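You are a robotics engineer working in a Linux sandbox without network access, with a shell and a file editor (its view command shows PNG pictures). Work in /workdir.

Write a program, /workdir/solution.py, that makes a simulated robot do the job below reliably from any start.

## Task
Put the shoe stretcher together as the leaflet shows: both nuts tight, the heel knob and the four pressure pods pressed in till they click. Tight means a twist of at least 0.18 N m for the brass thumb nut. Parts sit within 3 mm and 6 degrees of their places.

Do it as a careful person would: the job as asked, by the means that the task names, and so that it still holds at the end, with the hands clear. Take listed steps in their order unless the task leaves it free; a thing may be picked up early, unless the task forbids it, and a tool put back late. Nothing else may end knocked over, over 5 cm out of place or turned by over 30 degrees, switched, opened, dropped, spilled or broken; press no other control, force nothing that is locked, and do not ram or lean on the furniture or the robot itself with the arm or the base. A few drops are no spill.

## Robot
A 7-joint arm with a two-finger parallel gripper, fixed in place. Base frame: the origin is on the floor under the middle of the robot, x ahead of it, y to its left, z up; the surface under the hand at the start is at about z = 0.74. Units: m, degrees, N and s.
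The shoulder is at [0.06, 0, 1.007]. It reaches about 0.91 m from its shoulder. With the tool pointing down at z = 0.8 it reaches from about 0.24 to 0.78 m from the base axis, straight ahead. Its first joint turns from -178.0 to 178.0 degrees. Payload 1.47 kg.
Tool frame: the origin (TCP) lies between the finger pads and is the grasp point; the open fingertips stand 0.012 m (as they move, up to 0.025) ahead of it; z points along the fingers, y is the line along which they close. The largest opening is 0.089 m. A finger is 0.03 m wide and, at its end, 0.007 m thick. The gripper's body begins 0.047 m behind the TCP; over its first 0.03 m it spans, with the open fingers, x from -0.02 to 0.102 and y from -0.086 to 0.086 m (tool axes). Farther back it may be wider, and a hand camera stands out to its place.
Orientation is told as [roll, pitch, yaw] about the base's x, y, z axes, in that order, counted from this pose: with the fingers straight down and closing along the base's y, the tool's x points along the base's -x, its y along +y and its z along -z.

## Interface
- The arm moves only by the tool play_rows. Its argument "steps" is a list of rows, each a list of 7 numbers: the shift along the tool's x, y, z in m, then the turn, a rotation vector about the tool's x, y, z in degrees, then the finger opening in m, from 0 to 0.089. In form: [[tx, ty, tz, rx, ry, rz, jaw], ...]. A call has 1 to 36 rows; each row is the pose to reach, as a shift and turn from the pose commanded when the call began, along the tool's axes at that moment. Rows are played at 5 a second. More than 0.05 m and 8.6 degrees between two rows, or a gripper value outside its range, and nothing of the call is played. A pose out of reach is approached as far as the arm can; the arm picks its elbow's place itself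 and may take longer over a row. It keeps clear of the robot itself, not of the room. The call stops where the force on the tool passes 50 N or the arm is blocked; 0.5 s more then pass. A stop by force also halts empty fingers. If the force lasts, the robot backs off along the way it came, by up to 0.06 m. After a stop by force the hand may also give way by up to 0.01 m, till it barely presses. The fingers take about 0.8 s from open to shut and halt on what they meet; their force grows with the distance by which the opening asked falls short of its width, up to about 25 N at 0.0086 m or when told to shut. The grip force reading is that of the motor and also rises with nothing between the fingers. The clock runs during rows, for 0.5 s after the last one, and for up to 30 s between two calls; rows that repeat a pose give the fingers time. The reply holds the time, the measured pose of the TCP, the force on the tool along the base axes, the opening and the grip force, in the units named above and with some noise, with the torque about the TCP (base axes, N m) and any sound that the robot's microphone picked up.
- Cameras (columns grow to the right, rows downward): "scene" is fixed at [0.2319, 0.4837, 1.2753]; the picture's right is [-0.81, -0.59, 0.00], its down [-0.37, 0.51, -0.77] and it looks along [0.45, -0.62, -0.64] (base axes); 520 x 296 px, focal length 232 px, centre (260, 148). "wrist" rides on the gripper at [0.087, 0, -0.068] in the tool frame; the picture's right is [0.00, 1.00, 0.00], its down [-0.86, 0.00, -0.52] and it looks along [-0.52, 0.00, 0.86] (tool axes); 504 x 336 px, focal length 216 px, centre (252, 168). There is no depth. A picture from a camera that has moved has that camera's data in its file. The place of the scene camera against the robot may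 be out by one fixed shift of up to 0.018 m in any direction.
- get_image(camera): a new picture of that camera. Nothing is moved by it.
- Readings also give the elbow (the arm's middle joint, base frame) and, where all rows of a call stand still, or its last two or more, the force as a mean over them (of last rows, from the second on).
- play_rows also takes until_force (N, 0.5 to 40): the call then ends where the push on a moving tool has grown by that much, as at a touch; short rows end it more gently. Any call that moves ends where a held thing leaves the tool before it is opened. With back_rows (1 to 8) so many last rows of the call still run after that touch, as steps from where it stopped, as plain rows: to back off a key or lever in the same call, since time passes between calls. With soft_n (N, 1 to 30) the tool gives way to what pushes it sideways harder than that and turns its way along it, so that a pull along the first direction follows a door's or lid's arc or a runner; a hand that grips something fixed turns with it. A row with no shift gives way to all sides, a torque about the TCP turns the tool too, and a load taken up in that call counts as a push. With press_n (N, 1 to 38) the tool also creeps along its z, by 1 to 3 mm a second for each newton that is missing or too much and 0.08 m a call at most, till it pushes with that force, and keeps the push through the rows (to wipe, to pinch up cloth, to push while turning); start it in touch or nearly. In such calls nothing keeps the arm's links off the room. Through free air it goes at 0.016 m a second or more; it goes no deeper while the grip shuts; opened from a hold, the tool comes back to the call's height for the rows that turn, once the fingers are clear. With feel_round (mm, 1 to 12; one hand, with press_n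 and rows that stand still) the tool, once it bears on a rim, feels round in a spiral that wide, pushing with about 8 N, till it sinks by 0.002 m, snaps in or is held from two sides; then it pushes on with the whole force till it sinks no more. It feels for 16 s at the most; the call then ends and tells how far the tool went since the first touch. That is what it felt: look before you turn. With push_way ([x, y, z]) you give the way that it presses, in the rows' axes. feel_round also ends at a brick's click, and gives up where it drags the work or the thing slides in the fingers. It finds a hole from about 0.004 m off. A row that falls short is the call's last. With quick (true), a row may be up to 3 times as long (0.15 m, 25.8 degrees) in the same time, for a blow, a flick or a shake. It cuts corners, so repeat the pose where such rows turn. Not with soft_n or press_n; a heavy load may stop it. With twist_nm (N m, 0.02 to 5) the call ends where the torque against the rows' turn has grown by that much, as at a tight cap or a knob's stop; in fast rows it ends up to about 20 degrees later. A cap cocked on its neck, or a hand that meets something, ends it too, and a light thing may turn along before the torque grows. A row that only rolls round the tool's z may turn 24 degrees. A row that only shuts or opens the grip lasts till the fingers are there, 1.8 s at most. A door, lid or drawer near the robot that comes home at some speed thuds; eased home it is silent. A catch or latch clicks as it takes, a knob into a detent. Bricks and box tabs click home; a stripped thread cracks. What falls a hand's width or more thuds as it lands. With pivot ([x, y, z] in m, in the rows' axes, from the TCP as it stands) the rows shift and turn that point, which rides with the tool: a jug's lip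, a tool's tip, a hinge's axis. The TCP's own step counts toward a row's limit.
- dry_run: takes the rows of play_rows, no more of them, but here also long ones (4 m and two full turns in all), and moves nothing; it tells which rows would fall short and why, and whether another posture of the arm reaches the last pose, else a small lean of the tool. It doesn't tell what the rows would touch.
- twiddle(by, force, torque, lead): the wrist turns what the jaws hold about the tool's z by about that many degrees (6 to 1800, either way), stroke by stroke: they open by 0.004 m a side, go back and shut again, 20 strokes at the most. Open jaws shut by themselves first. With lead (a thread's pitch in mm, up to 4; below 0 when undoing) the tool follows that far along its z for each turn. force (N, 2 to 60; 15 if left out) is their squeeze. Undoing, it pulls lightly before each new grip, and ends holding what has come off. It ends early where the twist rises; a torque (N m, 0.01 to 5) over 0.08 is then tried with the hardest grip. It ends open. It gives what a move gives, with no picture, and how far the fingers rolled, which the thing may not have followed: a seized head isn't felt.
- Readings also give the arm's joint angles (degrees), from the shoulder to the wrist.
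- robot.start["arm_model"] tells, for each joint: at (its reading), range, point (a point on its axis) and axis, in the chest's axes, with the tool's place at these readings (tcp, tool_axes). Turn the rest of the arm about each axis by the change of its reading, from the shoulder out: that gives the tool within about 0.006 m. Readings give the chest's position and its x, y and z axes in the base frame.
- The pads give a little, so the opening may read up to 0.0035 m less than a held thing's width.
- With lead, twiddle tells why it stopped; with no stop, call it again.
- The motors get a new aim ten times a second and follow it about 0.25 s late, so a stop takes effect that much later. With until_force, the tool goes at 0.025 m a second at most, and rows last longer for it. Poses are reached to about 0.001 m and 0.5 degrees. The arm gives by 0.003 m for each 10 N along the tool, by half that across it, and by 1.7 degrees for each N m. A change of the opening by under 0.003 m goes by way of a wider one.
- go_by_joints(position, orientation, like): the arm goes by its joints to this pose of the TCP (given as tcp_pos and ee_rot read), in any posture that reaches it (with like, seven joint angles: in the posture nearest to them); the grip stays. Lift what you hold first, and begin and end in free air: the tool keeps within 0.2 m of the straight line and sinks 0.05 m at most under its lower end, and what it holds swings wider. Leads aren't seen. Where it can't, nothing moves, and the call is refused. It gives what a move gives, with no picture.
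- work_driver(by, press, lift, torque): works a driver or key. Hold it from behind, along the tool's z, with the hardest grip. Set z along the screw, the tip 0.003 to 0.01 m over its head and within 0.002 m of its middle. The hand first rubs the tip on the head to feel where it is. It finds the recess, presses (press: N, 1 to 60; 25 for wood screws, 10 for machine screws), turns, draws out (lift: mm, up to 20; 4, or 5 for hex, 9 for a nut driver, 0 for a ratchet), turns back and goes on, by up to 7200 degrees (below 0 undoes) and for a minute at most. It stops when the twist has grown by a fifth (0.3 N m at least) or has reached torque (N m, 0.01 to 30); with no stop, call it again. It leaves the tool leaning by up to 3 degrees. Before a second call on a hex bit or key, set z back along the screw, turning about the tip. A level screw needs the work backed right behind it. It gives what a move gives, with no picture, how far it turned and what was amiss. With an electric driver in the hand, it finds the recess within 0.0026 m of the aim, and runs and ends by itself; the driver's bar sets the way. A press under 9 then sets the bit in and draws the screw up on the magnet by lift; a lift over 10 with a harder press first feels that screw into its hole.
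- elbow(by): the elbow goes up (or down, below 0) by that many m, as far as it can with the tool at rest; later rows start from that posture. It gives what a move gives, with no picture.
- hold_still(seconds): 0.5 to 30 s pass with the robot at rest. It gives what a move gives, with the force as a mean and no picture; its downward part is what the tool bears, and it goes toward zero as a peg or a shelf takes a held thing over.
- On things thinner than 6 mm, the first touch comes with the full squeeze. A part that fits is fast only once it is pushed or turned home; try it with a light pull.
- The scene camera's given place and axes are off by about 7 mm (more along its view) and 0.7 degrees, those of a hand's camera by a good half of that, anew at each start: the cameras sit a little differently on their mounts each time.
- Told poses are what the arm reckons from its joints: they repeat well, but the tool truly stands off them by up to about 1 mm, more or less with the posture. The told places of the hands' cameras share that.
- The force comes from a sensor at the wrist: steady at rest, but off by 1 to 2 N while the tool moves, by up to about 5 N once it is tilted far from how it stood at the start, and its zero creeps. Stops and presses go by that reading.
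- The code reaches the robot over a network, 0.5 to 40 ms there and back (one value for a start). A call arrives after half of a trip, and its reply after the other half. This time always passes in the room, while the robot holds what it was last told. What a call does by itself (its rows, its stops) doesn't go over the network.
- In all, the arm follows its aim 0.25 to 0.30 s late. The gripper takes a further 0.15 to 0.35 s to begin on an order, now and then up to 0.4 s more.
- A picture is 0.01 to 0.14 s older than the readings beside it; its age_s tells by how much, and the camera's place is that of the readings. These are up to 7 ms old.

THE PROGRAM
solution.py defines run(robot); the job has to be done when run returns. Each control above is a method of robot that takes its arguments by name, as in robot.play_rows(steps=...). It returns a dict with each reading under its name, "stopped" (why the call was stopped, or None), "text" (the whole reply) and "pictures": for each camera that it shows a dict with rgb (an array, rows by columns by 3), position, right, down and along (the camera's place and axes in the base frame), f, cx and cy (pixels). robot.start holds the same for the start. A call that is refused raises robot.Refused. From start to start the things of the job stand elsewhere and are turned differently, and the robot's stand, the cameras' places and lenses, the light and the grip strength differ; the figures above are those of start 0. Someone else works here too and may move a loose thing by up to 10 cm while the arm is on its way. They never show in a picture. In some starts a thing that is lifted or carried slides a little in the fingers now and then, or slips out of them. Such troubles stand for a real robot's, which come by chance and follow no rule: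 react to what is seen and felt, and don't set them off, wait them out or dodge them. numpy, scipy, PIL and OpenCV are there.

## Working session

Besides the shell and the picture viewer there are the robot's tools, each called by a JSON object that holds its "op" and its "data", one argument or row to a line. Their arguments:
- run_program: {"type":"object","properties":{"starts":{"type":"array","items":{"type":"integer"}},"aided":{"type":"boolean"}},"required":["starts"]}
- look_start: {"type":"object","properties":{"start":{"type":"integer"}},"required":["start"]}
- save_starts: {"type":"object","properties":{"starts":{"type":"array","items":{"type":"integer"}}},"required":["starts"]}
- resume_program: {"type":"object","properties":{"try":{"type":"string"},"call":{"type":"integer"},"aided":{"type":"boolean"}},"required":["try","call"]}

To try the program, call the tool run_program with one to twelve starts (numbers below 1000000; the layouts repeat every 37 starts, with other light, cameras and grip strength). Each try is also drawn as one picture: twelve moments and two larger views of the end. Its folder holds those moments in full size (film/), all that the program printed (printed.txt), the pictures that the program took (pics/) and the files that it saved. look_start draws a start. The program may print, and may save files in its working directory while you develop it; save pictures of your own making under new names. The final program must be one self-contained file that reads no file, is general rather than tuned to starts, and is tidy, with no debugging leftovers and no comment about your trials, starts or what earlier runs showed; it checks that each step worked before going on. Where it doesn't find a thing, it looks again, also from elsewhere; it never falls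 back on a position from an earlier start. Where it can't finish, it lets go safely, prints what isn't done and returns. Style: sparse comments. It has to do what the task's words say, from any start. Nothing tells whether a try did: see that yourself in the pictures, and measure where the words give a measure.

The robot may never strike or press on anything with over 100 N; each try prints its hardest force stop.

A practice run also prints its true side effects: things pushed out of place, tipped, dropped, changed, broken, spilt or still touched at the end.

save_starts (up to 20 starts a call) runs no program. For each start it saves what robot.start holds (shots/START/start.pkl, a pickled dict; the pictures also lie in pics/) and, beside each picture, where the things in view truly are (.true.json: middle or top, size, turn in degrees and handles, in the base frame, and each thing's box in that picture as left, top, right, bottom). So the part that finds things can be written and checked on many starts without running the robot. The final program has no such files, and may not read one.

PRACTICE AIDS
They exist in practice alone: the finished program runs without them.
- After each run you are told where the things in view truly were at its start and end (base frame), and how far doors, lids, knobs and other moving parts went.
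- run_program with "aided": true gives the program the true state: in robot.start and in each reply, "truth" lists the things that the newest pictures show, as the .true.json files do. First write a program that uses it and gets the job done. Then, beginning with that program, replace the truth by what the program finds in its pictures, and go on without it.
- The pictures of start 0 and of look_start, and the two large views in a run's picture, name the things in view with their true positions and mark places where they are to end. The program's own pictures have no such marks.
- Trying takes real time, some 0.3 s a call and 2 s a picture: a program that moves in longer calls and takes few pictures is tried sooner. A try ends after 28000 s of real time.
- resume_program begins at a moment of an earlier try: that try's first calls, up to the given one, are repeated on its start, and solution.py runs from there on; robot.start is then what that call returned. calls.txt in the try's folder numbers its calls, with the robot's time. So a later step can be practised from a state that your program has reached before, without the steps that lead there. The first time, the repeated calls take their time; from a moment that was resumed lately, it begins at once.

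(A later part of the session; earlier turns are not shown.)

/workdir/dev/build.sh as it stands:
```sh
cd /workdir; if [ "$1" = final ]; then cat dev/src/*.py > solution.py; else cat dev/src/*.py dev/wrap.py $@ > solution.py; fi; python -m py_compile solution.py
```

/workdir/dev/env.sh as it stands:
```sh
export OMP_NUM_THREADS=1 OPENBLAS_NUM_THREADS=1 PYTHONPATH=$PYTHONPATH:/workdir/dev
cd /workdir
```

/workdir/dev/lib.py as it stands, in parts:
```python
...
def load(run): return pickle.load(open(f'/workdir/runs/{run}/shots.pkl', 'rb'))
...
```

{"op": "run_program", "data": {
  "starts": [27,28,29,30,31,32,33,34,35,36]
}}

```text
start 27: the program ran to its end; ended at 1221 s after 589 calls; force stops 0; side effects: none; picture: runs/029_start27/film.png
truly, at the start (base frame, m): stretcher bed middle [0.445, -0.12, 0.776], turned -92.0 degrees; brass wedge middle [0.553, -0.117, 0.753], turned 85.0 degrees; screw spindle middle [0.644, -0.084, 0.76], turned -87.0 degrees; heel block middle [0.671, 0.287, 0.762], turned -41.0 degrees; hinge link middle [0.577, -0.423, 0.754], turned -101.0 degrees; left toe block middle [0.486, 0.19, 0.758], turned -65.0 degrees; right toe block middle [0.329, 0.198, 0.758], turned -94.0 degrees; brass thumb nut middle [0.409, -0.538, 0.745], turned -174.0 degrees; blue pressure pod middle [0.359, -0.524, 0.75], turned 104.0 degrees; orange pressure pod middle [0.679, -0.426, 0.75], turned -14.0 degrees; brass thumb nut middle [0.569, -0.348, 0.745], turned -107.0 degrees; blue pressure pod middle [0.718, -0.331, 0.75], turned -18.0 degrees; orange pressure pod middle [0.493, -0.4, 0.75], turned 154.0 degrees; heel knob middle [0.583, -0.23, 0.751], turned 142.0 degrees; pod rack middle [0.383, -0.4, 0.747],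 turned -90.0 degrees
truly, at the end (base frame, m): stretcher bed middle [0.445, -0.12, 0.776], turned -92.0 degrees; brass wedge middle [0.443, -0.195, 0.768], turned -92.0 degrees; screw spindle middle [0.448, -0.058, 0.773], turned -92.0 degrees; heel block middle [0.449, -0.017, 0.777], turned -92.0 degrees; hinge link middle [0.444, -0.143, 0.794], turned -94.0 degrees; left toe block middle [0.471, -0.204, 0.773], turned -92.0 degrees; right toe block middle [0.413, -0.201, 0.773], turned -91.0 degrees; brass thumb nut middle [0.418, -0.142, 0.803], turned -162.0 degrees; blue pressure pod middle [0.417, -0.187, 0.794], turned 109.0 degrees; orange pressure pod middle [0.422, -0.225, 0.794], turned 53.0 degrees; brass thumb nut middle [0.47, -0.145, 0.803], turned -122.0 degrees; blue pressure pod middle [0.469, -0.189, 0.794], turned -49.0 degrees; orange pressure pod middle [0.461, -0.227, 0.794], turned 136.0 degrees; heel knob middle [0.449, -0.019, 0.804], turned 142.0 degrees; spindle rest middle [0.643, -0.081, 0.752], turned -87.0 degrees; leaflet middle [0.832, -0.045, 0.873], turned -84.0 degrees

start 28: the program ran to its end; ended at 1274 s after 603 calls; force stops 0; side effects: none; picture: runs/029_start28/film.png
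truly, at the start (base frame, m): stretcher bed middle [0.405, 0.11, 0.776], turned -85.0 degrees; brass wedge middle [0.544, 0.422, 0.753], turned 1.0 degrees; screw spindle middle [0.535, -0.004, 0.76], turned -98.0 degrees; heel block middle [0.53, 0.296, 0.762], turned -21.0 degrees; hinge link middle [0.461, -0.25, 0.754], turned -90.0 degrees; left toe block middle [0.442, 0.421, 0.758], turned -79.0 degrees; right toe block middle [0.285, 0.373, 0.758], turned -73.0 degrees; brass thumb nut middle [0.297, -0.143, 0.745], turned 124.0 degrees; blue pressure pod middle [0.397, -0.35, 0.75], turned 65.0 degrees; orange pressure pod middle [0.598, -0.113, 0.75], turned 53.0 degrees; brass thumb nut middle [0.688, -0.086, 0.745], turned 71.0 degrees; blue pressure pod middle [0.272, -0.244, 0.75], turned -43.0 degrees; orange pressure pod middle [0.54, -0.338, 0.75], turned 25.0 degrees; link rest middle [0.461, -0.25, 0.745], turned -90.0 degrees; pod rack middle [0.333, -0.25, 0.747], turned -90.0 degrees; spindle rest middle [0.534, 0.0, 0.752], turned -98.0 degrees
truly, at the end (base frame, m): stretcher bed middle [0.405, 0.11, 0.776], turned -85.0 degrees; screw spindle middle [0.4, 0.171, 0.773], turned -85.0 degrees; heel block middle [0.396, 0.212, 0.777], turned -84.0 degrees; hinge link middle [0.407, 0.086, 0.794], turned -85.0 degrees; left toe block middle [0.44, 0.03, 0.773], turned -86.0 degrees; right toe block middle [0.384, 0.025, 0.773], turned -85.0 degrees; brass thumb nut middle [0.433, 0.088, 0.803], turned 123.0 degrees; blue pressure pod middle [0.385, 0.04, 0.794], turned 55.0 degrees; brass thumb nut middle [0.381, 0.084, 0.803], turned 70.0 degrees; heel knob middle [0.396, 0.21, 0.804], turned -117.0 degrees; leaflet middle [0.733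, 0.162, 0.873], turned -90.0 degrees; spindle rest middle [0.535, 0.0, 0.752], turned -97.0 degrees

start 29: the program ran to its end; ended at 1267 s after 613 calls; force stops 0; side effects: none; picture: runs/029_start29/film.png
truly, at the start (base frame, m): stretcher bed middle [0.366, 0.433, 0.776], turned -63.0 degrees; brass wedge middle [0.209, 0.395, 0.753], turned 140.0 degrees; screw spindle middle [0.472, 0.524, 0.76], turned -45.0 degrees; heel block middle [0.514, 0.575, 0.762], turned 52.0 degrees; hinge link middle [0.614, 0.316, 0.754], turned -47.0 degrees; left toe block middle [0.185, 0.634, 0.758], turned -62.0 degrees; right toe block middle [0.09, 0.588, 0.758], turned -25.0 degrees; brass thumb nut middle [0.635, 0.466, 0.745], turned 41.0 degrees; blue pressure pod middle [0.602, 0.069, 0.75], turned 26.0 degrees; orange pressure pod middle [0.374, 0.205, 0.75], turned -10.0 degrees; brass thumb nut middle [0.708, 0.168, 0.745], turned -86.0 degrees; blue pressure pod middle [0.513, 0.096, 0.75], turned -126.0 degrees; orange pressure pod middle [0.32, 0.239, 0.75], turned 139.0 degrees; heel knob middle [0.773, 0.39, 0.751], turned -4.0 degrees; link rest middle [0.614, 0.316, 0.745], turned -47.0 degrees; pod rack middle [0.559, 0.167, 0.747], turned -54.0 degrees
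truly, at the end (base frame, m): stretcher bed middle [0.366, 0.433, 0.776], turned -63.0 degrees; brass wedge middle [0.401, 0.367, 0.768], turned -62.0 degrees; screw spindle middle [0.337, 0.488, 0.773], turned -62.0 degrees; heel block middle [0.319, 0.524, 0.777], turned -63.0 degrees; hinge link middle [0.377, 0.412, 0.794], turned -63.0 degrees; left toe block middle [0.429, 0.373, 0.773], turned -63.0 degrees; right toe block middle [0.378, 0.346, 0.773], turned -62.0 degrees; brass thumb nut middle [0.4, 0.424, 0.803], turned 23.0 degrees; blue pressure pod middle [0.374, 0.36, 0.794], turned -12.0 degrees; orange pressure pod middle [0.432, 0.348, 0.794], turned 30.0 degrees; brass thumb nut middle [0.354, 0.4, 0.803], turned -98.0 degrees; blue pressure pod middle [0.42, 0.385, 0.794], turned -155.0 degrees; orange pressure pod middle [0.397, 0.33, 0.794], turned -161.0 degrees; heel knob middle [0.32, 0.522, 0.804], turned 8.0 degrees; spindle rest middle [0.469, 0.526, 0.752], turned -44.0 degrees

start 30: the program ran to its end; ended at 1510 s after 759 calls; force stops 0; side effects: none; picture: runs/029_start30/film.png
truly, at the start (base frame, m): stretcher bed middle [0.444, -0.13, 0.776], turned -91.0 degrees; brass wedge middle [0.662, 0.207, 0.753], turned -153.0 degrees; screw spindle middle [0.547, -0.036, 0.76], turned -94.0 degrees; heel block middle [0.547, 0.222, 0.762], turned -131.0 degrees; hinge link middle [0.584, -0.387, 0.754], turned -91.0 degrees; left toe block middle [0.446, 0.256, 0.758], turned -106.0 degrees; right toe block middle [0.273, 0.244, 0.758], turned -98.0 degrees; brass thumb nut middle [0.628, -0.234, 0.745], turned 93.0 degrees; blue pressure pod middle [0.329, -0.104, 0.75], turned 75.0 degrees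; orange pressure pod middle [0.331, -0.199, 0.75], turned -152.0 degrees; brass thumb nut middle [0.47, -0.43, 0.745], turned 121.0 degrees; spindle rest middle [0.547, -0.032, 0.752], turned -94.0 degrees
truly, at the end (base frame, m): stretcher bed middle [0.444, -0.13, 0.776], turned -91.0 degrees; brass wedge middle [0.442, -0.204, 0.768], turned -91.0 degrees; screw spindle middle [0.445, -0.068, 0.773], turned -91.0 degrees; heel block middle [0.446, -0.027, 0.777], turned -91.0 degrees; hinge link middle [0.444, -0.154, 0.794], turned -91.0 degrees; left toe block middle [0.471, -0.212, 0.773], turned -91.0 degrees; right toe block middle [0.414, -0.212, 0.773], turned -90.0 degrees; brass thumb nut middle [0.47, -0.154, 0.803], turned 75.0 degrees; blue pressure pod middle [0.469, -0.198, 0.794], turned 29.0 degrees; orange pressure pod middle [0.462, -0.236, 0.794], turned -178.0 degrees; brass thumb nut middle [0.418, -0.153, 0.803], turned 118.0 degrees; blue pressure pod middle [0.417, -0.198, 0.794], turned -20.0 degrees; orange pressure pod middle [0.423, -0.236, 0.794], turned -157.0 degrees; heel knob middle [0.446, -0.029, 0.804], turned -7.0 degrees; spindle rest middle [0.547, -0.032, 0.752], turned -94.0 degrees; leaflet middle [0.846, -0.113, 0.873], turned -82.0 degrees

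start 31: the program ran to its end; ended at 1172 s after 576 calls; force stops 0; side effects: none; picture: runs/029_start31/film.png
truly, at the start (base frame, m): stretcher bed middle [0.47, 0.34, 0.776], turned -47.0 degrees; brass wedge middle [0.322, 0.732, 0.753], turned 18.0 degrees; screw spindle middle [0.578, 0.467, 0.76], turned -34.0 degrees; heel block middle [0.166, 0.397, 0.762], turned -122.0 degrees; hinge link middle [0.713, 0.148, 0.754], turned -45.0 degrees; left toe block middle [0.279, 0.604, 0.758], turned -78.0 degrees; right toe block middle [0.204, 0.492, 0.758], turned -56.0 degrees; brass thumb nut middle [0.756, 0.353, 0.745], turned 168.0 degrees; blue pressure pod middle [0.656, -0.072, 0.75], turned 35.0 degrees; orange pressure pod middle [0.404, 0.212, 0.75], turned -22.0 degrees; brass thumb nut middle [0.765, 0.034, 0.745], turned 101.0 degrees; blue pressure pod middle [0.473, 0.152, 0.75], turned -119.0 degrees; orange pressure pod middle [0.527, 0.13, 0.75], turned 58.0 degrees; heel knob middle [0.686, -0.036, 0.751], turned 81.0 degrees; spindle rest middle [0.575, 0.468, 0.752], turned -34.0 degrees
truly, at the end (base frame, m): stretcher bed middle [0.47, 0.34, 0.776], turned -47.0 degrees; brass wedge middle [0.521, 0.286, 0.768], turned -47.0 degrees; screw spindle middle [0.428, 0.386, 0.773], turned -47.0 degrees; heel block middle [0.401, 0.415, 0.777], turned -47.0 degrees; hinge link middle [0.487, 0.323, 0.794], turned -47.0 degrees; left toe block middle [0.547, 0.299, 0.773], turned -47.0 degrees; right toe block middle [0.505, 0.26, 0.773], turned -48.0 degrees; brass thumb nut middle [0.505, 0.34, 0.803], turned 156.0 degrees; blue pressure pod middle [0.497, 0.273, 0.794], turned 27.0 degrees; orange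 pressure pod middle [0.527, 0.249, 0.794], turned -60.0 degrees; brass thumb nut middle [0.467, 0.305, 0.803], turned 93.0 degrees; blue pressure pod middle [0.535, 0.308, 0.794], turned -136.0 degrees; orange pressure pod middle [0.556, 0.276, 0.794], turned 17.0 degrees; heel knob middle [0.402, 0.414, 0.804], turned 131.0 degrees; spindle rest middle [0.579, 0.474, 0.752], turned -31.0 degrees

start 32: the program ran to its end; ended at 1220 s after 590 calls; force stops 0; side effects: none; picture: runs/029_start32/film.png
truly, at the start (base frame, m): stretcher bed middle [0.496, -0.08, 0.776], turned -94.0 degrees; brass wedge middle [0.372, 0.088, 0.753], turned -3.0 degrees; screw spindle middle [0.607, -0.14, 0.76], turned -89.0 degrees; heel block middle [0.636, 0.09, 0.762], turned -13.0 degrees; hinge link middle [0.63, -0.419, 0.754], turned -116.0 degrees; left toe block middle [0.561, 0.214, 0.758], turned -116.0 degrees; right toe block middle [0.381, 0.205, 0.758], turned -94.0 degrees; brass thumb nut middle [0.677, -0.208, 0.745], turned 22.0 degrees; blue pressure pod middle [0.477, -0.461, 0.75], turned -139.0 degrees; orange pressure pod middle [0.38, -0.255, 0.75], turned 5.0 degrees; brass thumb nut middle [0.553, -0.338, 0.745], turned -37.0 degrees; blue pressure pod middle [0.36, 0.02, 0.75], turned -158.0 degrees; orange pressure pod middle [0.4, -0.297, 0.75], turned -9.0 degrees; heel knob middle [0.375, -0.151, 0.751], turned 159.0 degrees; pod rack middle [0.383, -0.4, 0.747], turned -90.0 degrees
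truly, at the end (base frame, m): stretcher bed middle [0.496, -0.08, 0.776], turned -94.0 degrees; brass wedge middle [0.491, -0.154, 0.768], turned -93.0 degrees; screw spindle middle [0.501, -0.018, 0.773], turned -94.0 degrees; heel block middle [0.503, 0.023, 0.777], turned -94.0 degrees; hinge link middle [0.494, -0.103, 0.794], turned -94.0 degrees; left toe block middle [0.519, -0.164, 0.773], turned -94.0 degrees; right toe block middle [0.461, -0.16, 0.773], turned -94.0 degrees; brass thumb nut middle [0.52, -0.105, 0.803], turned 16.0 degrees; blue pressure pod middle [0.465, -0.146, 0.794], turned -162.0 degrees; orange pressure pod middle [0.508, -0.187, 0.794], turned -32.0 degrees; brass thumb nut middle [0.469, -0.102, 0.803], turned -54.0 degrees; blue pressure pod middle [0.517, -0.15, 0.794], turned -121.0 degrees; orange pressure pod middle [0.469, -0.184, 0.794], turned -1.0 degrees; heel knob middle [0.503, 0.021, 0.804], turned -175.0 degrees; spindle rest middle [0.608, -0.136, 0.752], turned -88.0 degrees

start 33: the program ran to its end; ended at 1289 s after 602 calls; force stops 0; side effects: none; picture: runs/029_start33/film.png
truly, at the start (base frame, m): stretcher bed middle [0.501, 0.261, 0.776], turned -39.0 degrees; brass wedge middle [0.377, 0.601, 0.753], turned 136.0 degrees; screw spindle middle [0.555, 0.364, 0.76], turned -44.0 degrees; heel block middle [0.096, 0.411, 0.762], turned 42.0 degrees; hinge link middle [0.672, 0.109, 0.754], turned -25.0 degrees; left toe block middle [0.256, 0.514, 0.758], turned -41.0 degrees; right toe block middle [0.207, 0.394, 0.758], turned -47.0 degrees; brass thumb nut middle [0.743, 0.17, 0.745], turned 42.0 degrees; blue pressure pod middle [0.405, 0.167, 0.75], turned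 47.0 degrees; orange pressure pod middle [0.361, 0.244, 0.75], turned 64.0 degrees; brass thumb nut middle [0.516, 0.055, 0.745], turned 46.0 degrees; blue pressure pod middle [0.739, 0.273, 0.75], turned -6.0 degrees; orange pressure pod middle [0.393, 0.097, 0.75], turned -46.0 degrees; heel knob middle [0.738, -0.104, 0.751], turned -111.0 degrees; spindle rest middle [0.552, 0.366, 0.752], turned -44.0 degrees; leaflet middle [0.772, 0.489, 0.873], turned -45.0 degrees
truly, at the end (base frame, m): stretcher bed middle [0.501, 0.261, 0.776], turned -39.0 degrees; brass wedge middle [0.559, 0.214, 0.768], turned -39.0 degrees; screw spindle middle [0.452, 0.3, 0.773], turned -39.0 degrees; heel block middle [0.421, 0.325, 0.777], turned -39.0 degrees; hinge link middle [0.52, 0.245, 0.794], turned -40.0 degrees; left toe block middle [0.583, 0.231, 0.773], turned -40.0 degrees; right toe block middle [0.547, 0.186, 0.773], turned -39.0 degrees; brass thumb nut middle [0.503, 0.225, 0.803], turned 33.0 degrees; blue pressure pod middle [0.538, 0.198, 0.794], turned 16.0 degrees; orange pressure pod middle [0.571, 0.179, 0.794], turned 43.0 degrees; brass thumb nut middle [0.536, 0.266, 0.803], turned 38.0 degrees; blue pressure pod middle [0.57, 0.238, 0.794], turned -32.0 degrees; orange pressure pod middle [0.595, 0.209, 0.794], turned -27.0 degrees; heel knob middle [0.423, 0.324, 0.804], turned -91.0 degrees; spindle rest middle [0.553, 0.367, 0.752], turned -43.0 degrees

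start 34: the program ran to its end; ended at 1146 s after 575 calls; force stops 0; side effects: none; picture: runs/029_start34/film.png
truly, at the start (base frame, m): stretcher bed middle [0.338, 0.394, 0.776], turned -50.0 degrees; brass wedge middle [0.221, 0.769, 0.753], turned -75.0 degrees; screw spindle middle [0.413, 0.538, 0.76], turned -42.0 degrees; heel block middle [0.291, 0.701, 0.762], turned -104.0 degrees; hinge link middle [0.673, 0.32, 0.754], turned -14.0 degrees; left toe block middle [0.168, 0.631, 0.758], turned -74.0 degrees; right toe block middle [0.081, 0.533, 0.758], turned -54.0 degrees; brass thumb nut middle [0.33, 0.218, 0.745], turned -91.0 degrees; blue pressure pod middle [0.232, 0.33, 0.75], turned 168.0 degrees; orange pressure pod middle [0.568, 0.432, 0.75], turned 65.0 degrees; brass thumb nut middle [0.573, 0.291, 0.745], turned -139.0 degrees; blue pressure pod middle [0.698, 0.147, 0.75], turned 123.0 degrees; orange pressure pod middle [0.249, 0.229, 0.75], turned 99.0 degrees; heel knob middle [0.549, 0.215, 0.751], turned -63.0 degrees; spindle rest middle [0.409, 0.54, 0.752], turned -42.0 degrees
truly, at the end (base frame, m): stretcher bed middle [0.338, 0.394, 0.776], turned -50.0 degrees; brass wedge middle [0.386, 0.337, 0.768], turned -50.0 degrees; screw spindle middle [0.299, 0.442, 0.773], turned -50.0 degrees; heel block middle [0.272, 0.472, 0.777], turned -50.0 degrees; hinge link middle [0.354, 0.376, 0.794], turned -51.0 degrees; left toe block middle [0.412, 0.349, 0.773], turned -50.0 degrees; right toe block middle [0.368, 0.313, 0.773], turned -51.0 degrees; brass thumb nut middle [0.373, 0.392, 0.803], turned -103.0 degrees; blue pressure pod middle [0.401, 0.359, 0.794], turned -158.0 degrees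; orange pressure pod middle [0.42, 0.326, 0.794], turned 109.0 degrees; brass thumb nut middle [0.333, 0.359, 0.803], turned -147.0 degrees; blue pressure pod middle [0.361, 0.326, 0.794], turned 105.0 degrees; orange pressure pod middle [0.39, 0.3, 0.794], turned 49.0 degrees; heel knob middle [0.274, 0.471, 0.804], turned -36.0 degrees; spindle rest middle [0.41, 0.541, 0.752], turned -41.0 degrees

start 35: the program ran to its end; ended at 1460 s after 699 calls; force stops 0; side effects: none; picture: runs/029_start35/film.png
truly, at the start (base frame, m): stretcher bed middle [0.488, 0.29, 0.776], turned -42.0 degrees; brass wedge middle [0.364, 0.499, 0.753], turned 79.0 degrees; screw spindle middle [0.563, 0.363, 0.76], turned -44.0 degrees; heel block middle [0.403, 0.569, 0.762], turned 107.0 degrees; hinge link middle [0.752, 0.304, 0.754], turned -13.0 degrees; left toe block middle [0.248, 0.52, 0.758], turned -40.0 degrees; right toe block middle [0.141, 0.442, 0.758], turned -40.0 degrees; brass thumb nut middle [0.84, 0.088, 0.745], turned 152.0 degrees; blue pressure pod middle [0.487, 0.063, 0.75], turned -21.0 degrees; orange pressure pod middle [0.412, 0.135, 0.75], turned 56.0 degrees; brass thumb nut middle [0.662, 0.124, 0.745], turned 71.0 degrees; blue pressure pod middle [0.747, 0.05, 0.75], turned 61.0 degrees; orange pressure pod middle [0.382, 0.217, 0.75], turned 137.0 degrees; heel knob middle [0.687, -0.088, 0.751], turned -119.0 degrees; pod rack middle [0.589, 0.023, 0.747], turned -45.0 degrees; spindle rest middle [0.56, 0.365, 0.752], turned -44.0 degrees
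truly, at the end (base frame, m): stretcher bed middle [0.488, 0.29, 0.776], turned -42.0 degrees; brass wedge middle [0.544, 0.239, 0.768], turned -41.0 degrees; screw spindle middle [0.443, 0.331, 0.773], turned -42.0 degrees; heel block middle [0.413, 0.359, 0.777], turned -42.0 degrees; hinge link middle [0.507, 0.274, 0.794], turned -43.0 degrees; left toe block middle [0.569, 0.256, 0.773], turned -42.0 degrees; right toe block middle [0.53, 0.213, 0.773], turned -43.0 degrees; brass thumb nut middle [0.488, 0.254, 0.803], turned 123.0 degrees; blue pressure pod middle [0.556, 0.264, 0.794], turned -26.0 degrees; orange pressure pod middle [0.581, 0.234, 0.794], turned 85.0 degrees; brass thumb nut middle [0.523, 0.293, 0.803], turned 55.0 degrees; blue pressure pod middle [0.521, 0.225, 0.794], turned 65.0 degrees; orange pressure pod middle [0.553, 0.204, 0.794], turned 101.0 degrees; heel knob middle [0.414, 0.358, 0.804], turned -89.0 degrees; spindle rest middle [0.56, 0.369, 0.752], turned -45.0 degrees; leaflet middle [0.64, 0.607, 0.873], turned -50.0 degrees

start 36: the program ran to its end; ended at 1175 s after 582 calls; force stops 0; side effects: none; picture: runs/029_start36/film.png
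truly, at the start (base frame, m): stretcher bed middle [0.542, 0.283, 0.776], turned -83.0 degrees; brass wedge middle [0.484, 0.597, 0.753], turned -64.0 degrees; screw spindle middle [0.667, 0.245, 0.76], turned -96.0 degrees; heel block middle [0.377, 0.34, 0.762], turned -156.0 degrees; hinge link middle [0.657, -0.041, 0.754], turned -74.0 degrees; left toe block middle [0.58, 0.546, 0.758], turned -121.0 degrees; right toe block middle [0.404, 0.53, 0.758], turned -81.0 degrees; brass thumb nut middle [0.506, -0.116, 0.745], turned 94.0 degrees; blue pressure pod middle [0.424, 0.119, 0.75], turned -111.0 degrees; brass thumb nut middle [0.521, -0.021, 0.745], turned -36.0 degrees; blue pressure pod middle [0.583, 0.01, 0.75], turned -108.0 degrees; orange pressure pod middle [0.398, 0.068, 0.75], turned -85.0 degrees; heel knob middle [0.635, 0.027, 0.751], turned 2.0 degrees; pod rack middle [0.433, -0.05, 0.747], turned -90.0 degrees; spindle rest middle [0.666, 0.248, 0.752], turned -96.0 degrees; link rest middle [0.657, -0.041, 0.745], turned -74.0 degrees
truly, at the end (base frame, m): stretcher bed middle [0.542, 0.282, 0.776], turned -83.0 degrees; brass wedge middle [0.552, 0.208, 0.768], turned -83.0 degrees; screw spindle middle [0.535, 0.343, 0.773], turned -83.0 degrees; heel block middle [0.53, 0.384, 0.777], turned -83.0 degrees; hinge link middle [0.546, 0.258, 0.794], turned -83.0 degrees; left toe block middle [0.582, 0.204, 0.773], turned -83.0 degrees; right toe block middle [0.524, 0.197, 0.773], turned -83.0 degrees; brass thumb nut middle [0.519, 0.256, 0.803], turned 92.0 degrees; blue pressure pod middle [0.577, 0.218, 0.794], turned -60.0 degrees; orange pressure pod middle [0.535, 0.175, 0.794], turned -63.0 degrees; brass thumb nut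 middle [0.571, 0.262, 0.803], turned -40.0 degrees; blue pressure pod middle [0.525, 0.212, 0.794], turned -150.0 degrees; orange pressure pod middle [0.575, 0.179, 0.794], turned -33.0 degrees; heel knob middle [0.53, 0.382, 0.804], turned 13.0 degrees; spindle rest middle [0.667, 0.248, 0.752], turned -96.0 degrees
```

```bash
cd /workdir && . dev/env.sh; ls runs/029_start28; cat runs/029*/printed.txt | head; cat > /tmp/end.py <<'E'
import numpy as np
# bed, wedge, spindle, heel, link, left toe, right toe | nuts | blue | orange | knob  (x, y, yaw)
D={27:[(445,-120,-92),(443,-195,-92),(448,-58,-92),(449,-17,-92),(444,-143,-94),(471,-204,-92),(413,-201,-91),(418,-142),(470,-145),(417,-187),(469,-189),(422,-225),(461,-227),(449,-19)],
28:[(405,110,-85),None,(400,171,-85),(396,212,-84),(407,86,-85),(440,30,-86),(384,25,-85),(433,88),(381,84),(385,40),None,None,None,(396,210)],
29:[(366,433,-63),(401,367,-62),(337,488,-62),(319,524,-63),(377,412,-63),(429,373,-63),(378,346,-62),(400,424),(354,400),(374,360),(420,385),(432,348),(397,330),(320,522)],
30:[(444,-130,-91),(442,-204,-91),(445,-68,-91),(446,-27,-91),(444,-154,-91),(471,-212,-91),(414,-212,-90),(470,-154),(418,-153),(469,-198),(417,-198),(462,-236),(423,-236),(446,-29)],
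31:[(470,340,-47),(521,286,-47),(428,386,-47),(401,415,-47),(487,323,-47),(547,299,-47),(505,260,-48),(505,340),(467,305),(497,273),(535,308),(527,249),(556,276),(402,414)],
32:[(496,-80,-94),(491,-154,-93),(501,-18,-94),(503,23,-94),(494,-103,-94),(519,-164,-94),(461,-160,-94),(520,-105),(469,-102),(465,-146),(517,-150),(508,-187),(469,-184),(503,21)],
33:[(501,261,-39),(559,214,-39),(452,300,-39),(421,325,-39),(520,245,-40),(583,231,-40),(547,186,-39),(503,225),(536,266),(538,198),(570,238),(571,179),(595,209),(423,324)],
34:[(338,394,-50),(386,337,-50),(299,442,-50),(272,472,-50),(354,376,-51),(412,349,-50),(368,313,-51),(373,392),(333,359),(401,359),(361,326),(420,326),(390,300),(274,471)],
35:[(488,290,-42),(544,239,-41),(443,331,-42),(413,359,-42),(507,274,-43),(569,256,-42),(530,213,-43),(488,254),(523,293),(556,264),(521,225),(581,234),(553,204),(414,358)],
36:[(542,282,-83),(552,208,-83),(535,343,-83),(530,384,-83),(546,258,-83),(582,204,-83),(524,197,-83),(519,256),(571,262),(577,218),(525,212),(535,175),(575,179),(530,382)]}
N=[(75,0),(-61.7,0),(-102.5,0),(24,0),(82.5,29),(82.5,29),(24,26),(24,26),(68,26),(68,26),(106,20),(106,20),(-100,0)]
for s,L in D.items():
    a=np.radians(L[0][2]); R=np.array([[np.cos(a),np.sin(a)],[-np.sin(a),np.cos(a)]]); e=[];y=[]
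    for p,n in zip(L[1:],N):
        if p:
            q=R@(np.array(p[:2])-L[0][:2]); e.append(np.hypot(q[0]-n[0],abs(q[1])-n[1])); y+= [abs(p[2]-L[0][2])] if len(p)>2 else []
    print(s,'worst mm %.1f'%max(e),'worst deg',max(y))
E
python /tmp/end.py; for r in runs/029*; do echo $r $(grep -c twiddle $r/calls.txt) $(grep -c get_image $r/calls.txt); done
python - <<'E'
import glob,cv2,numpy as np
ims=[]
for r in sorted(glob.glob('/workdir/runs/029*')):
    im=cv2.imread(r+'/film.png')[600:1000,660:1260]; im=cv2.resize(im,(450,300),interpolation=cv2.INTER_AREA); cv2.putText(im,r[-2:],(5,290),0,.8,(0,0,255),2); ims.append(im)
print(sorted(glob.glob(r+'/film/*')))
E
```

```text
calls.txt
film
film.png
pics
printed.txt
solution.py
27 worst mm 1.2 worst deg 2
28 worst mm 1.1 worst deg 1
29 worst mm 1.3 worst deg 1
30 worst mm 1.2 worst deg 1
31 worst mm 0.9 worst deg 1
32 worst mm 1.2 worst deg 1
33 worst mm 1.3 worst deg 1
34 worst mm 1.5 worst deg 1
35 worst mm 1.2 worst deg 1
36 worst mm 1.2 worst deg 0
runs/029_start27 6 139
runs/029_start28 6 143
runs/029_start29 6 150
runs/029_start30 6 191
runs/029_start31 6 138
runs/029_start32 6 147
runs/029_start33 6 143
runs/029_start34 6 140
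runs/029_start35 6 171
runs/029_start36 6 142
['/workdir/runs/029_start36/film/00_0s.png', '/workdir/runs/029_start36/film/01_33s.png', '/workdir/runs/029_start36/film/02_91s.png', '/workdir/runs/029_start36/film/03_118s.png', '/workdir/runs/029_start36/film/04_149s.png', '/workdir/runs/029_start36/film/05_202s.png', '/workdir/runs/029_start36/film/06_278s.png', '/workdir/runs/029_start36/film/07_354s.png', '/workdir/runs/029_start36/film/08_552s.png', '/workdir/runs/029_start36/film/09_728s.png', '/workdir/runs/029_start36/film/10_1026s.png', '/workdir/runs/029_start36/film/11_1175s.png']
```

View /workdir/runs/029_start28/film.png

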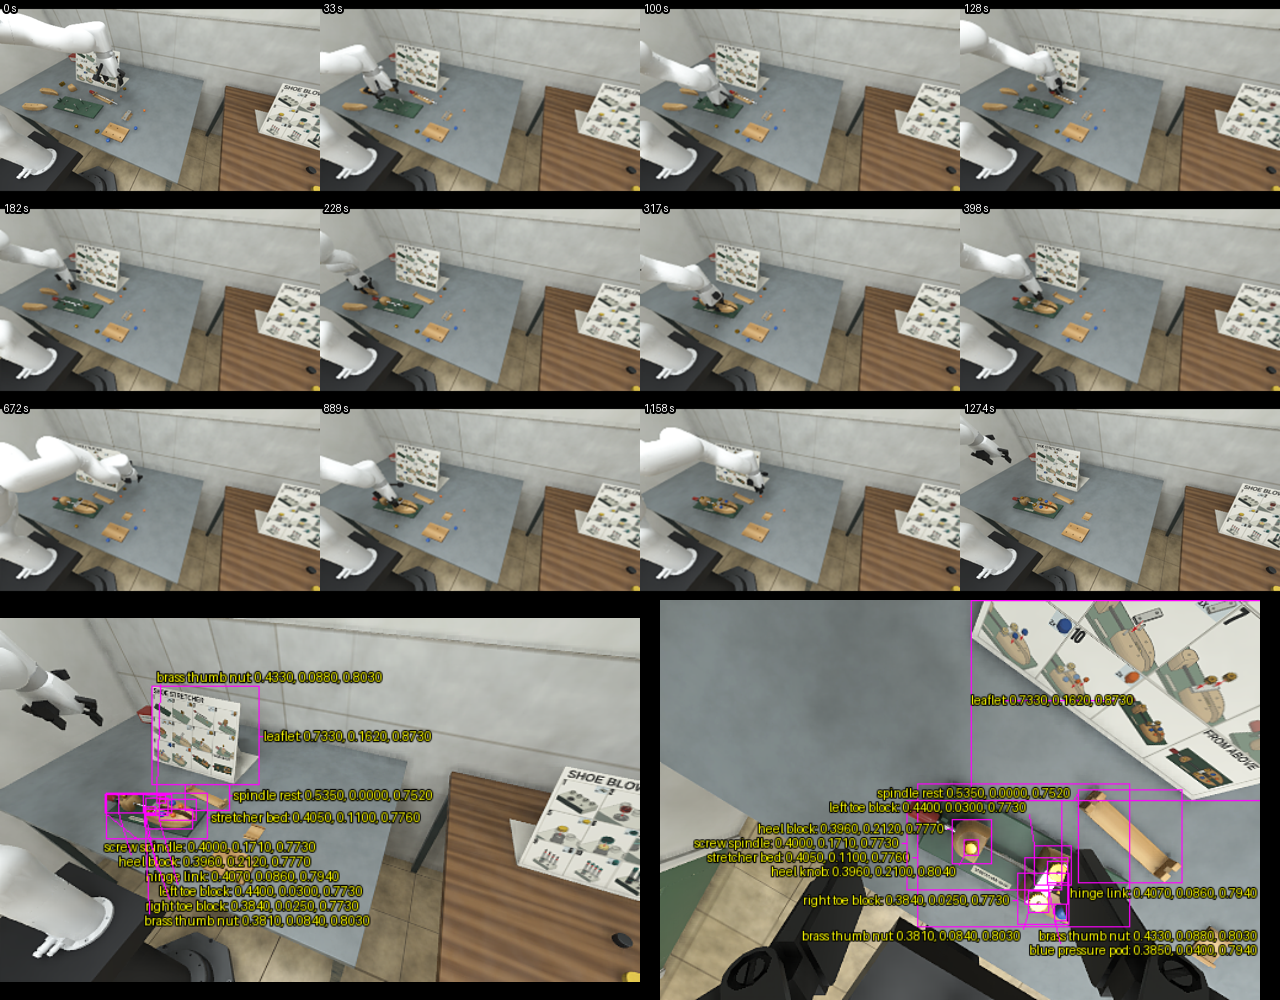

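```bash
cd /workdir && . dev/env.sh; ls runs/029_start28/pics/*wrist.png | tail -9; cat $(ls runs/029_start28/pics/*wrist.json | tail -1); python - <<'E'
import glob,cv2,numpy as np
fs=sorted(glob.glob('/workdir/runs/029_start28/pics/*wrist.png'))
ims=[cv2.imread(f) for f in fs[-8:-4]]
cv2.imwrite('/workdir/pics/end28.png',np.vstack([np.hstack(ims[:2]),np.hstack(ims[2:])]))
E
```

```text
runs/029_start28/pics/630_wrist.png
runs/029_start28/pics/637_wrist.png
runs/029_start28/pics/639_wrist.png
runs/029_start28/pics/641_wrist.png
runs/029_start28/pics/643_wrist.png
runs/029_start28/pics/645_wrist.png
runs/029_start28/pics/647_wrist.png
runs/029_start28/pics/649_wrist.png
runs/029_start28/pics/651_wrist.png
{"position": [0.5044, 0.2021, 0.923], "right": [-0.6477, -0.7619, 0.0018], "down": [-0.6494, 0.5533, 0.5218], "along": [-0.3985, 0.3368, -0.8531], "f": 216.1, "cx": 252.0, "cy": 168.0, "age_s": 0.039}
```

View /workdir/pics/end28.png

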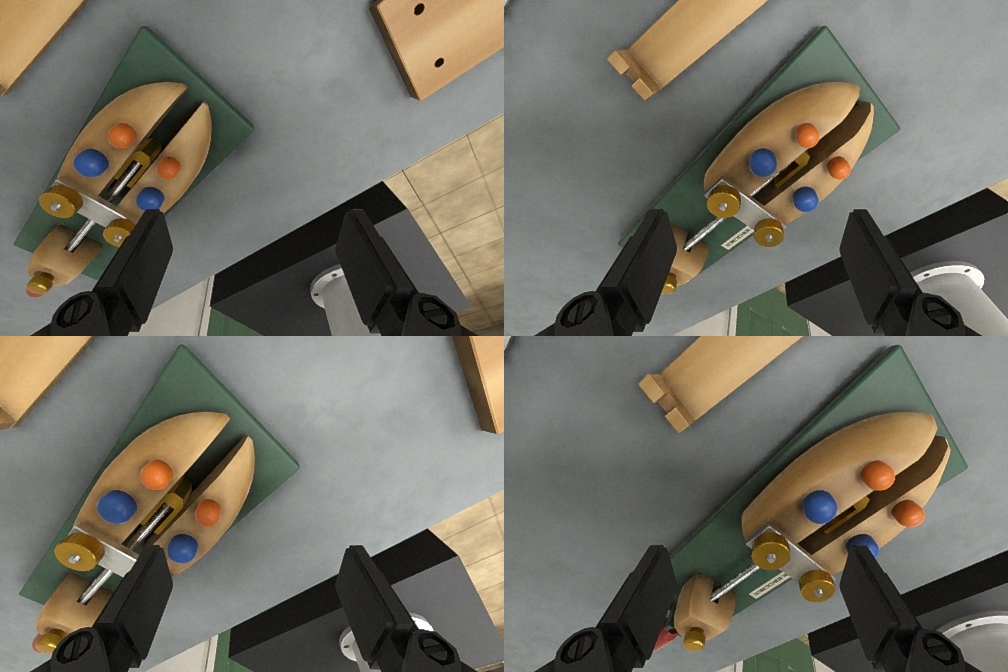

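```bash
cd /workdir && . dev/env.sh; cat > dev/seq.py <<'E'
import glob,json,sys,numpy as np,os
for r in sorted(glob.glob('/workdir/runs/'+sys.argv[1])):
    fs=sorted(glob.glob(r+'/pics/*wrist.json')); J=[json.load(open(f)) for f in fs]; n=[int(os.path.basename(f).split('_')[0]) for f in fs]
    P=np.array([j['position'] for j in J])*1000; A=np.array([j['along'] for j in J])
    out=[];k=0
    while k<len(P)-1:
        d=np.linalg.norm(P[k+1]-P[k])
        if n[k+1]-n[k]<=4 and np.abs(A[k+1]-A[k]).max()<.02 and abs(P[k+1,2]-P[k,2])<4 and d>100:
            three=k+2<len(P) and np.abs(A[k+2]-A[k]).max()<.02 and abs(P[k+2,2]-P[k,2])<4 and abs(np.linalg.norm(P[k+2]-P[k])-.726*d)<5 and abs(np.linalg.norm(P[k+2]-P[k+1])-.726*d)<5
            D=d/.76
            out.append((f'I{D:.0f}@{n[k]}' if abs(D-260)<4 or abs(D-322)<6 or abs(D-330)<3 or D>385 else 'I') if three else 'm'); k+=2+three
        else: out.append('.'); k+=1
    print(r[-2:],''.join(o if len(o)==1 else f'[{o}]' for o in out).replace('mI','m I'))
E
python dev/seq.py '029*'; python dev/seq.py '028_start9[24]'
```

```text
27 ...............I...m I...m I...m I...m I....m I...m I...mm I...mm I...mm I...mm I...mm I...mm I...mmmmm
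28 ...............I...m I...m I...m I...m I....m I...m I...mm I.I...mm I...mm I...mm I...mm I...mm I...mmmmm
29 ...............I...m I...m I...m I...m I...m I...m I...mm I...mm I...mm I...mm I...I...I...mm I...mm I...mmmmm
30 ...............I...m I...m I...m I.....[I260@182]Immm......[I260@267]Immm...m I...mm Im...m I...mm I...mm I...mm I...mm I...mm I...mm I..[I261@736]I...I...mmmmm
31 ...............I...m I...m I...m I...m I...m I...m I...mm I...mm I...mm I...mm I...mm I...mm I...mmmmm
32 ...............I.II...m I...m I...m I...mm I...m I...m I...mm I...mm I...mm I...mm I...mm I...mm I...mmmmm
33 ...............I...m I...m I...m I....mm I...mm I...m I...mm I...mm I...mm I...mm I...mm I...mm I...mmmmm
34 ...............I...m I...m I...m I...mm I...m I...m I...mm I...mm I...mm I...mm I...mm I...mm I...mmmmm
35 ...............I...m I...m I...m I...m I......[I262@244]Immmm...m I...m I...mm I...mm I.II...I...mm I...mm I...mm I...mm I...mmmmm
36 ...............I...m I...m I...m I...mm I...m I...m I...mm I...mm I...mm I...mm I...mm I...mm I...mmmmmm
92 ...............I...m I...m I...m I...m I...m I...m I...mm I..[I263@357]I...m I...I...mm I...mm I...mm I...mm I...mm I...mmmmm
94 ...............I...m I...m I...m I...m I...m I..IImmmmm...m I...mm I.II...mm I..[I262@494]I...mm I...mm I...mm I...mm I...mmmmm
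```

```bash
cd /workdir && . dev/env.sh; python - <<'E'
import glob,cv2,os,numpy as np
def row(run,at,before=3,after=2):
    fs=sorted(glob.glob(f'/workdir/runs/029_start{run}/pics/*wrist.png')); n=[int(os.path.basename(f).split('_')[0]) for f in fs]; k=n.index(at)
    out=[]
    for j in range(k-before,k+after):
        im=cv2.resize(cv2.imread(fs[j]),(315,210),interpolation=cv2.INTER_AREA); cv2.putText(im,f'{run}:{n[j]}',(4,16),0,.55,(0,0,255),2); out.append(im)
    return np.hstack(out)
cv2.imwrite('/workdir/pics/slips.png',np.vstack([row(30,182),row(30,267),row(30,736,2,3),row(35,244)]))
E
```

```text
(no output)
```

View /workdir/pics/slips.png

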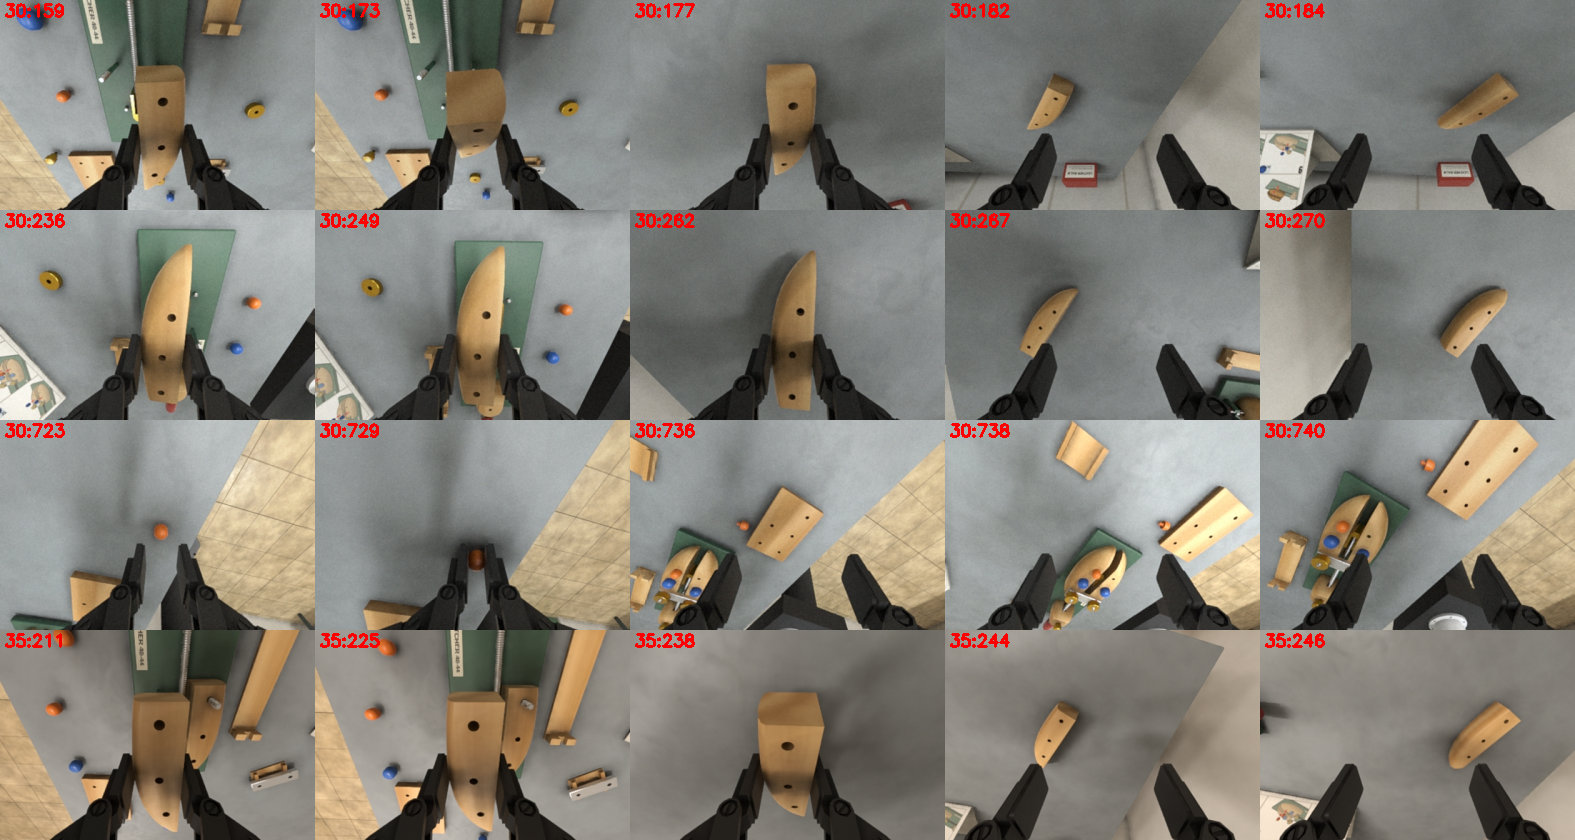

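```bash
cd /workdir && cp solution.py dev/final_029.py && echo "del STEPS[5:]" > dev/x_toes.py && sh dev/build.sh dev/x_toes.py; for r in runs/028* runs/022*; do echo -n "${r##*start}:$(awk '/======== /{t=($0~/toe/)} t&&/feel_round/{n++} END{print n+0}' $r/log.txt) "; done
```

```text
100:0 92:0 93:0 94:1 95:1 96:0 97:0 98:1 99:2 57:0 58:0 59:1 60:0 61:0 62:0 63:2 90:1 91:0 
```

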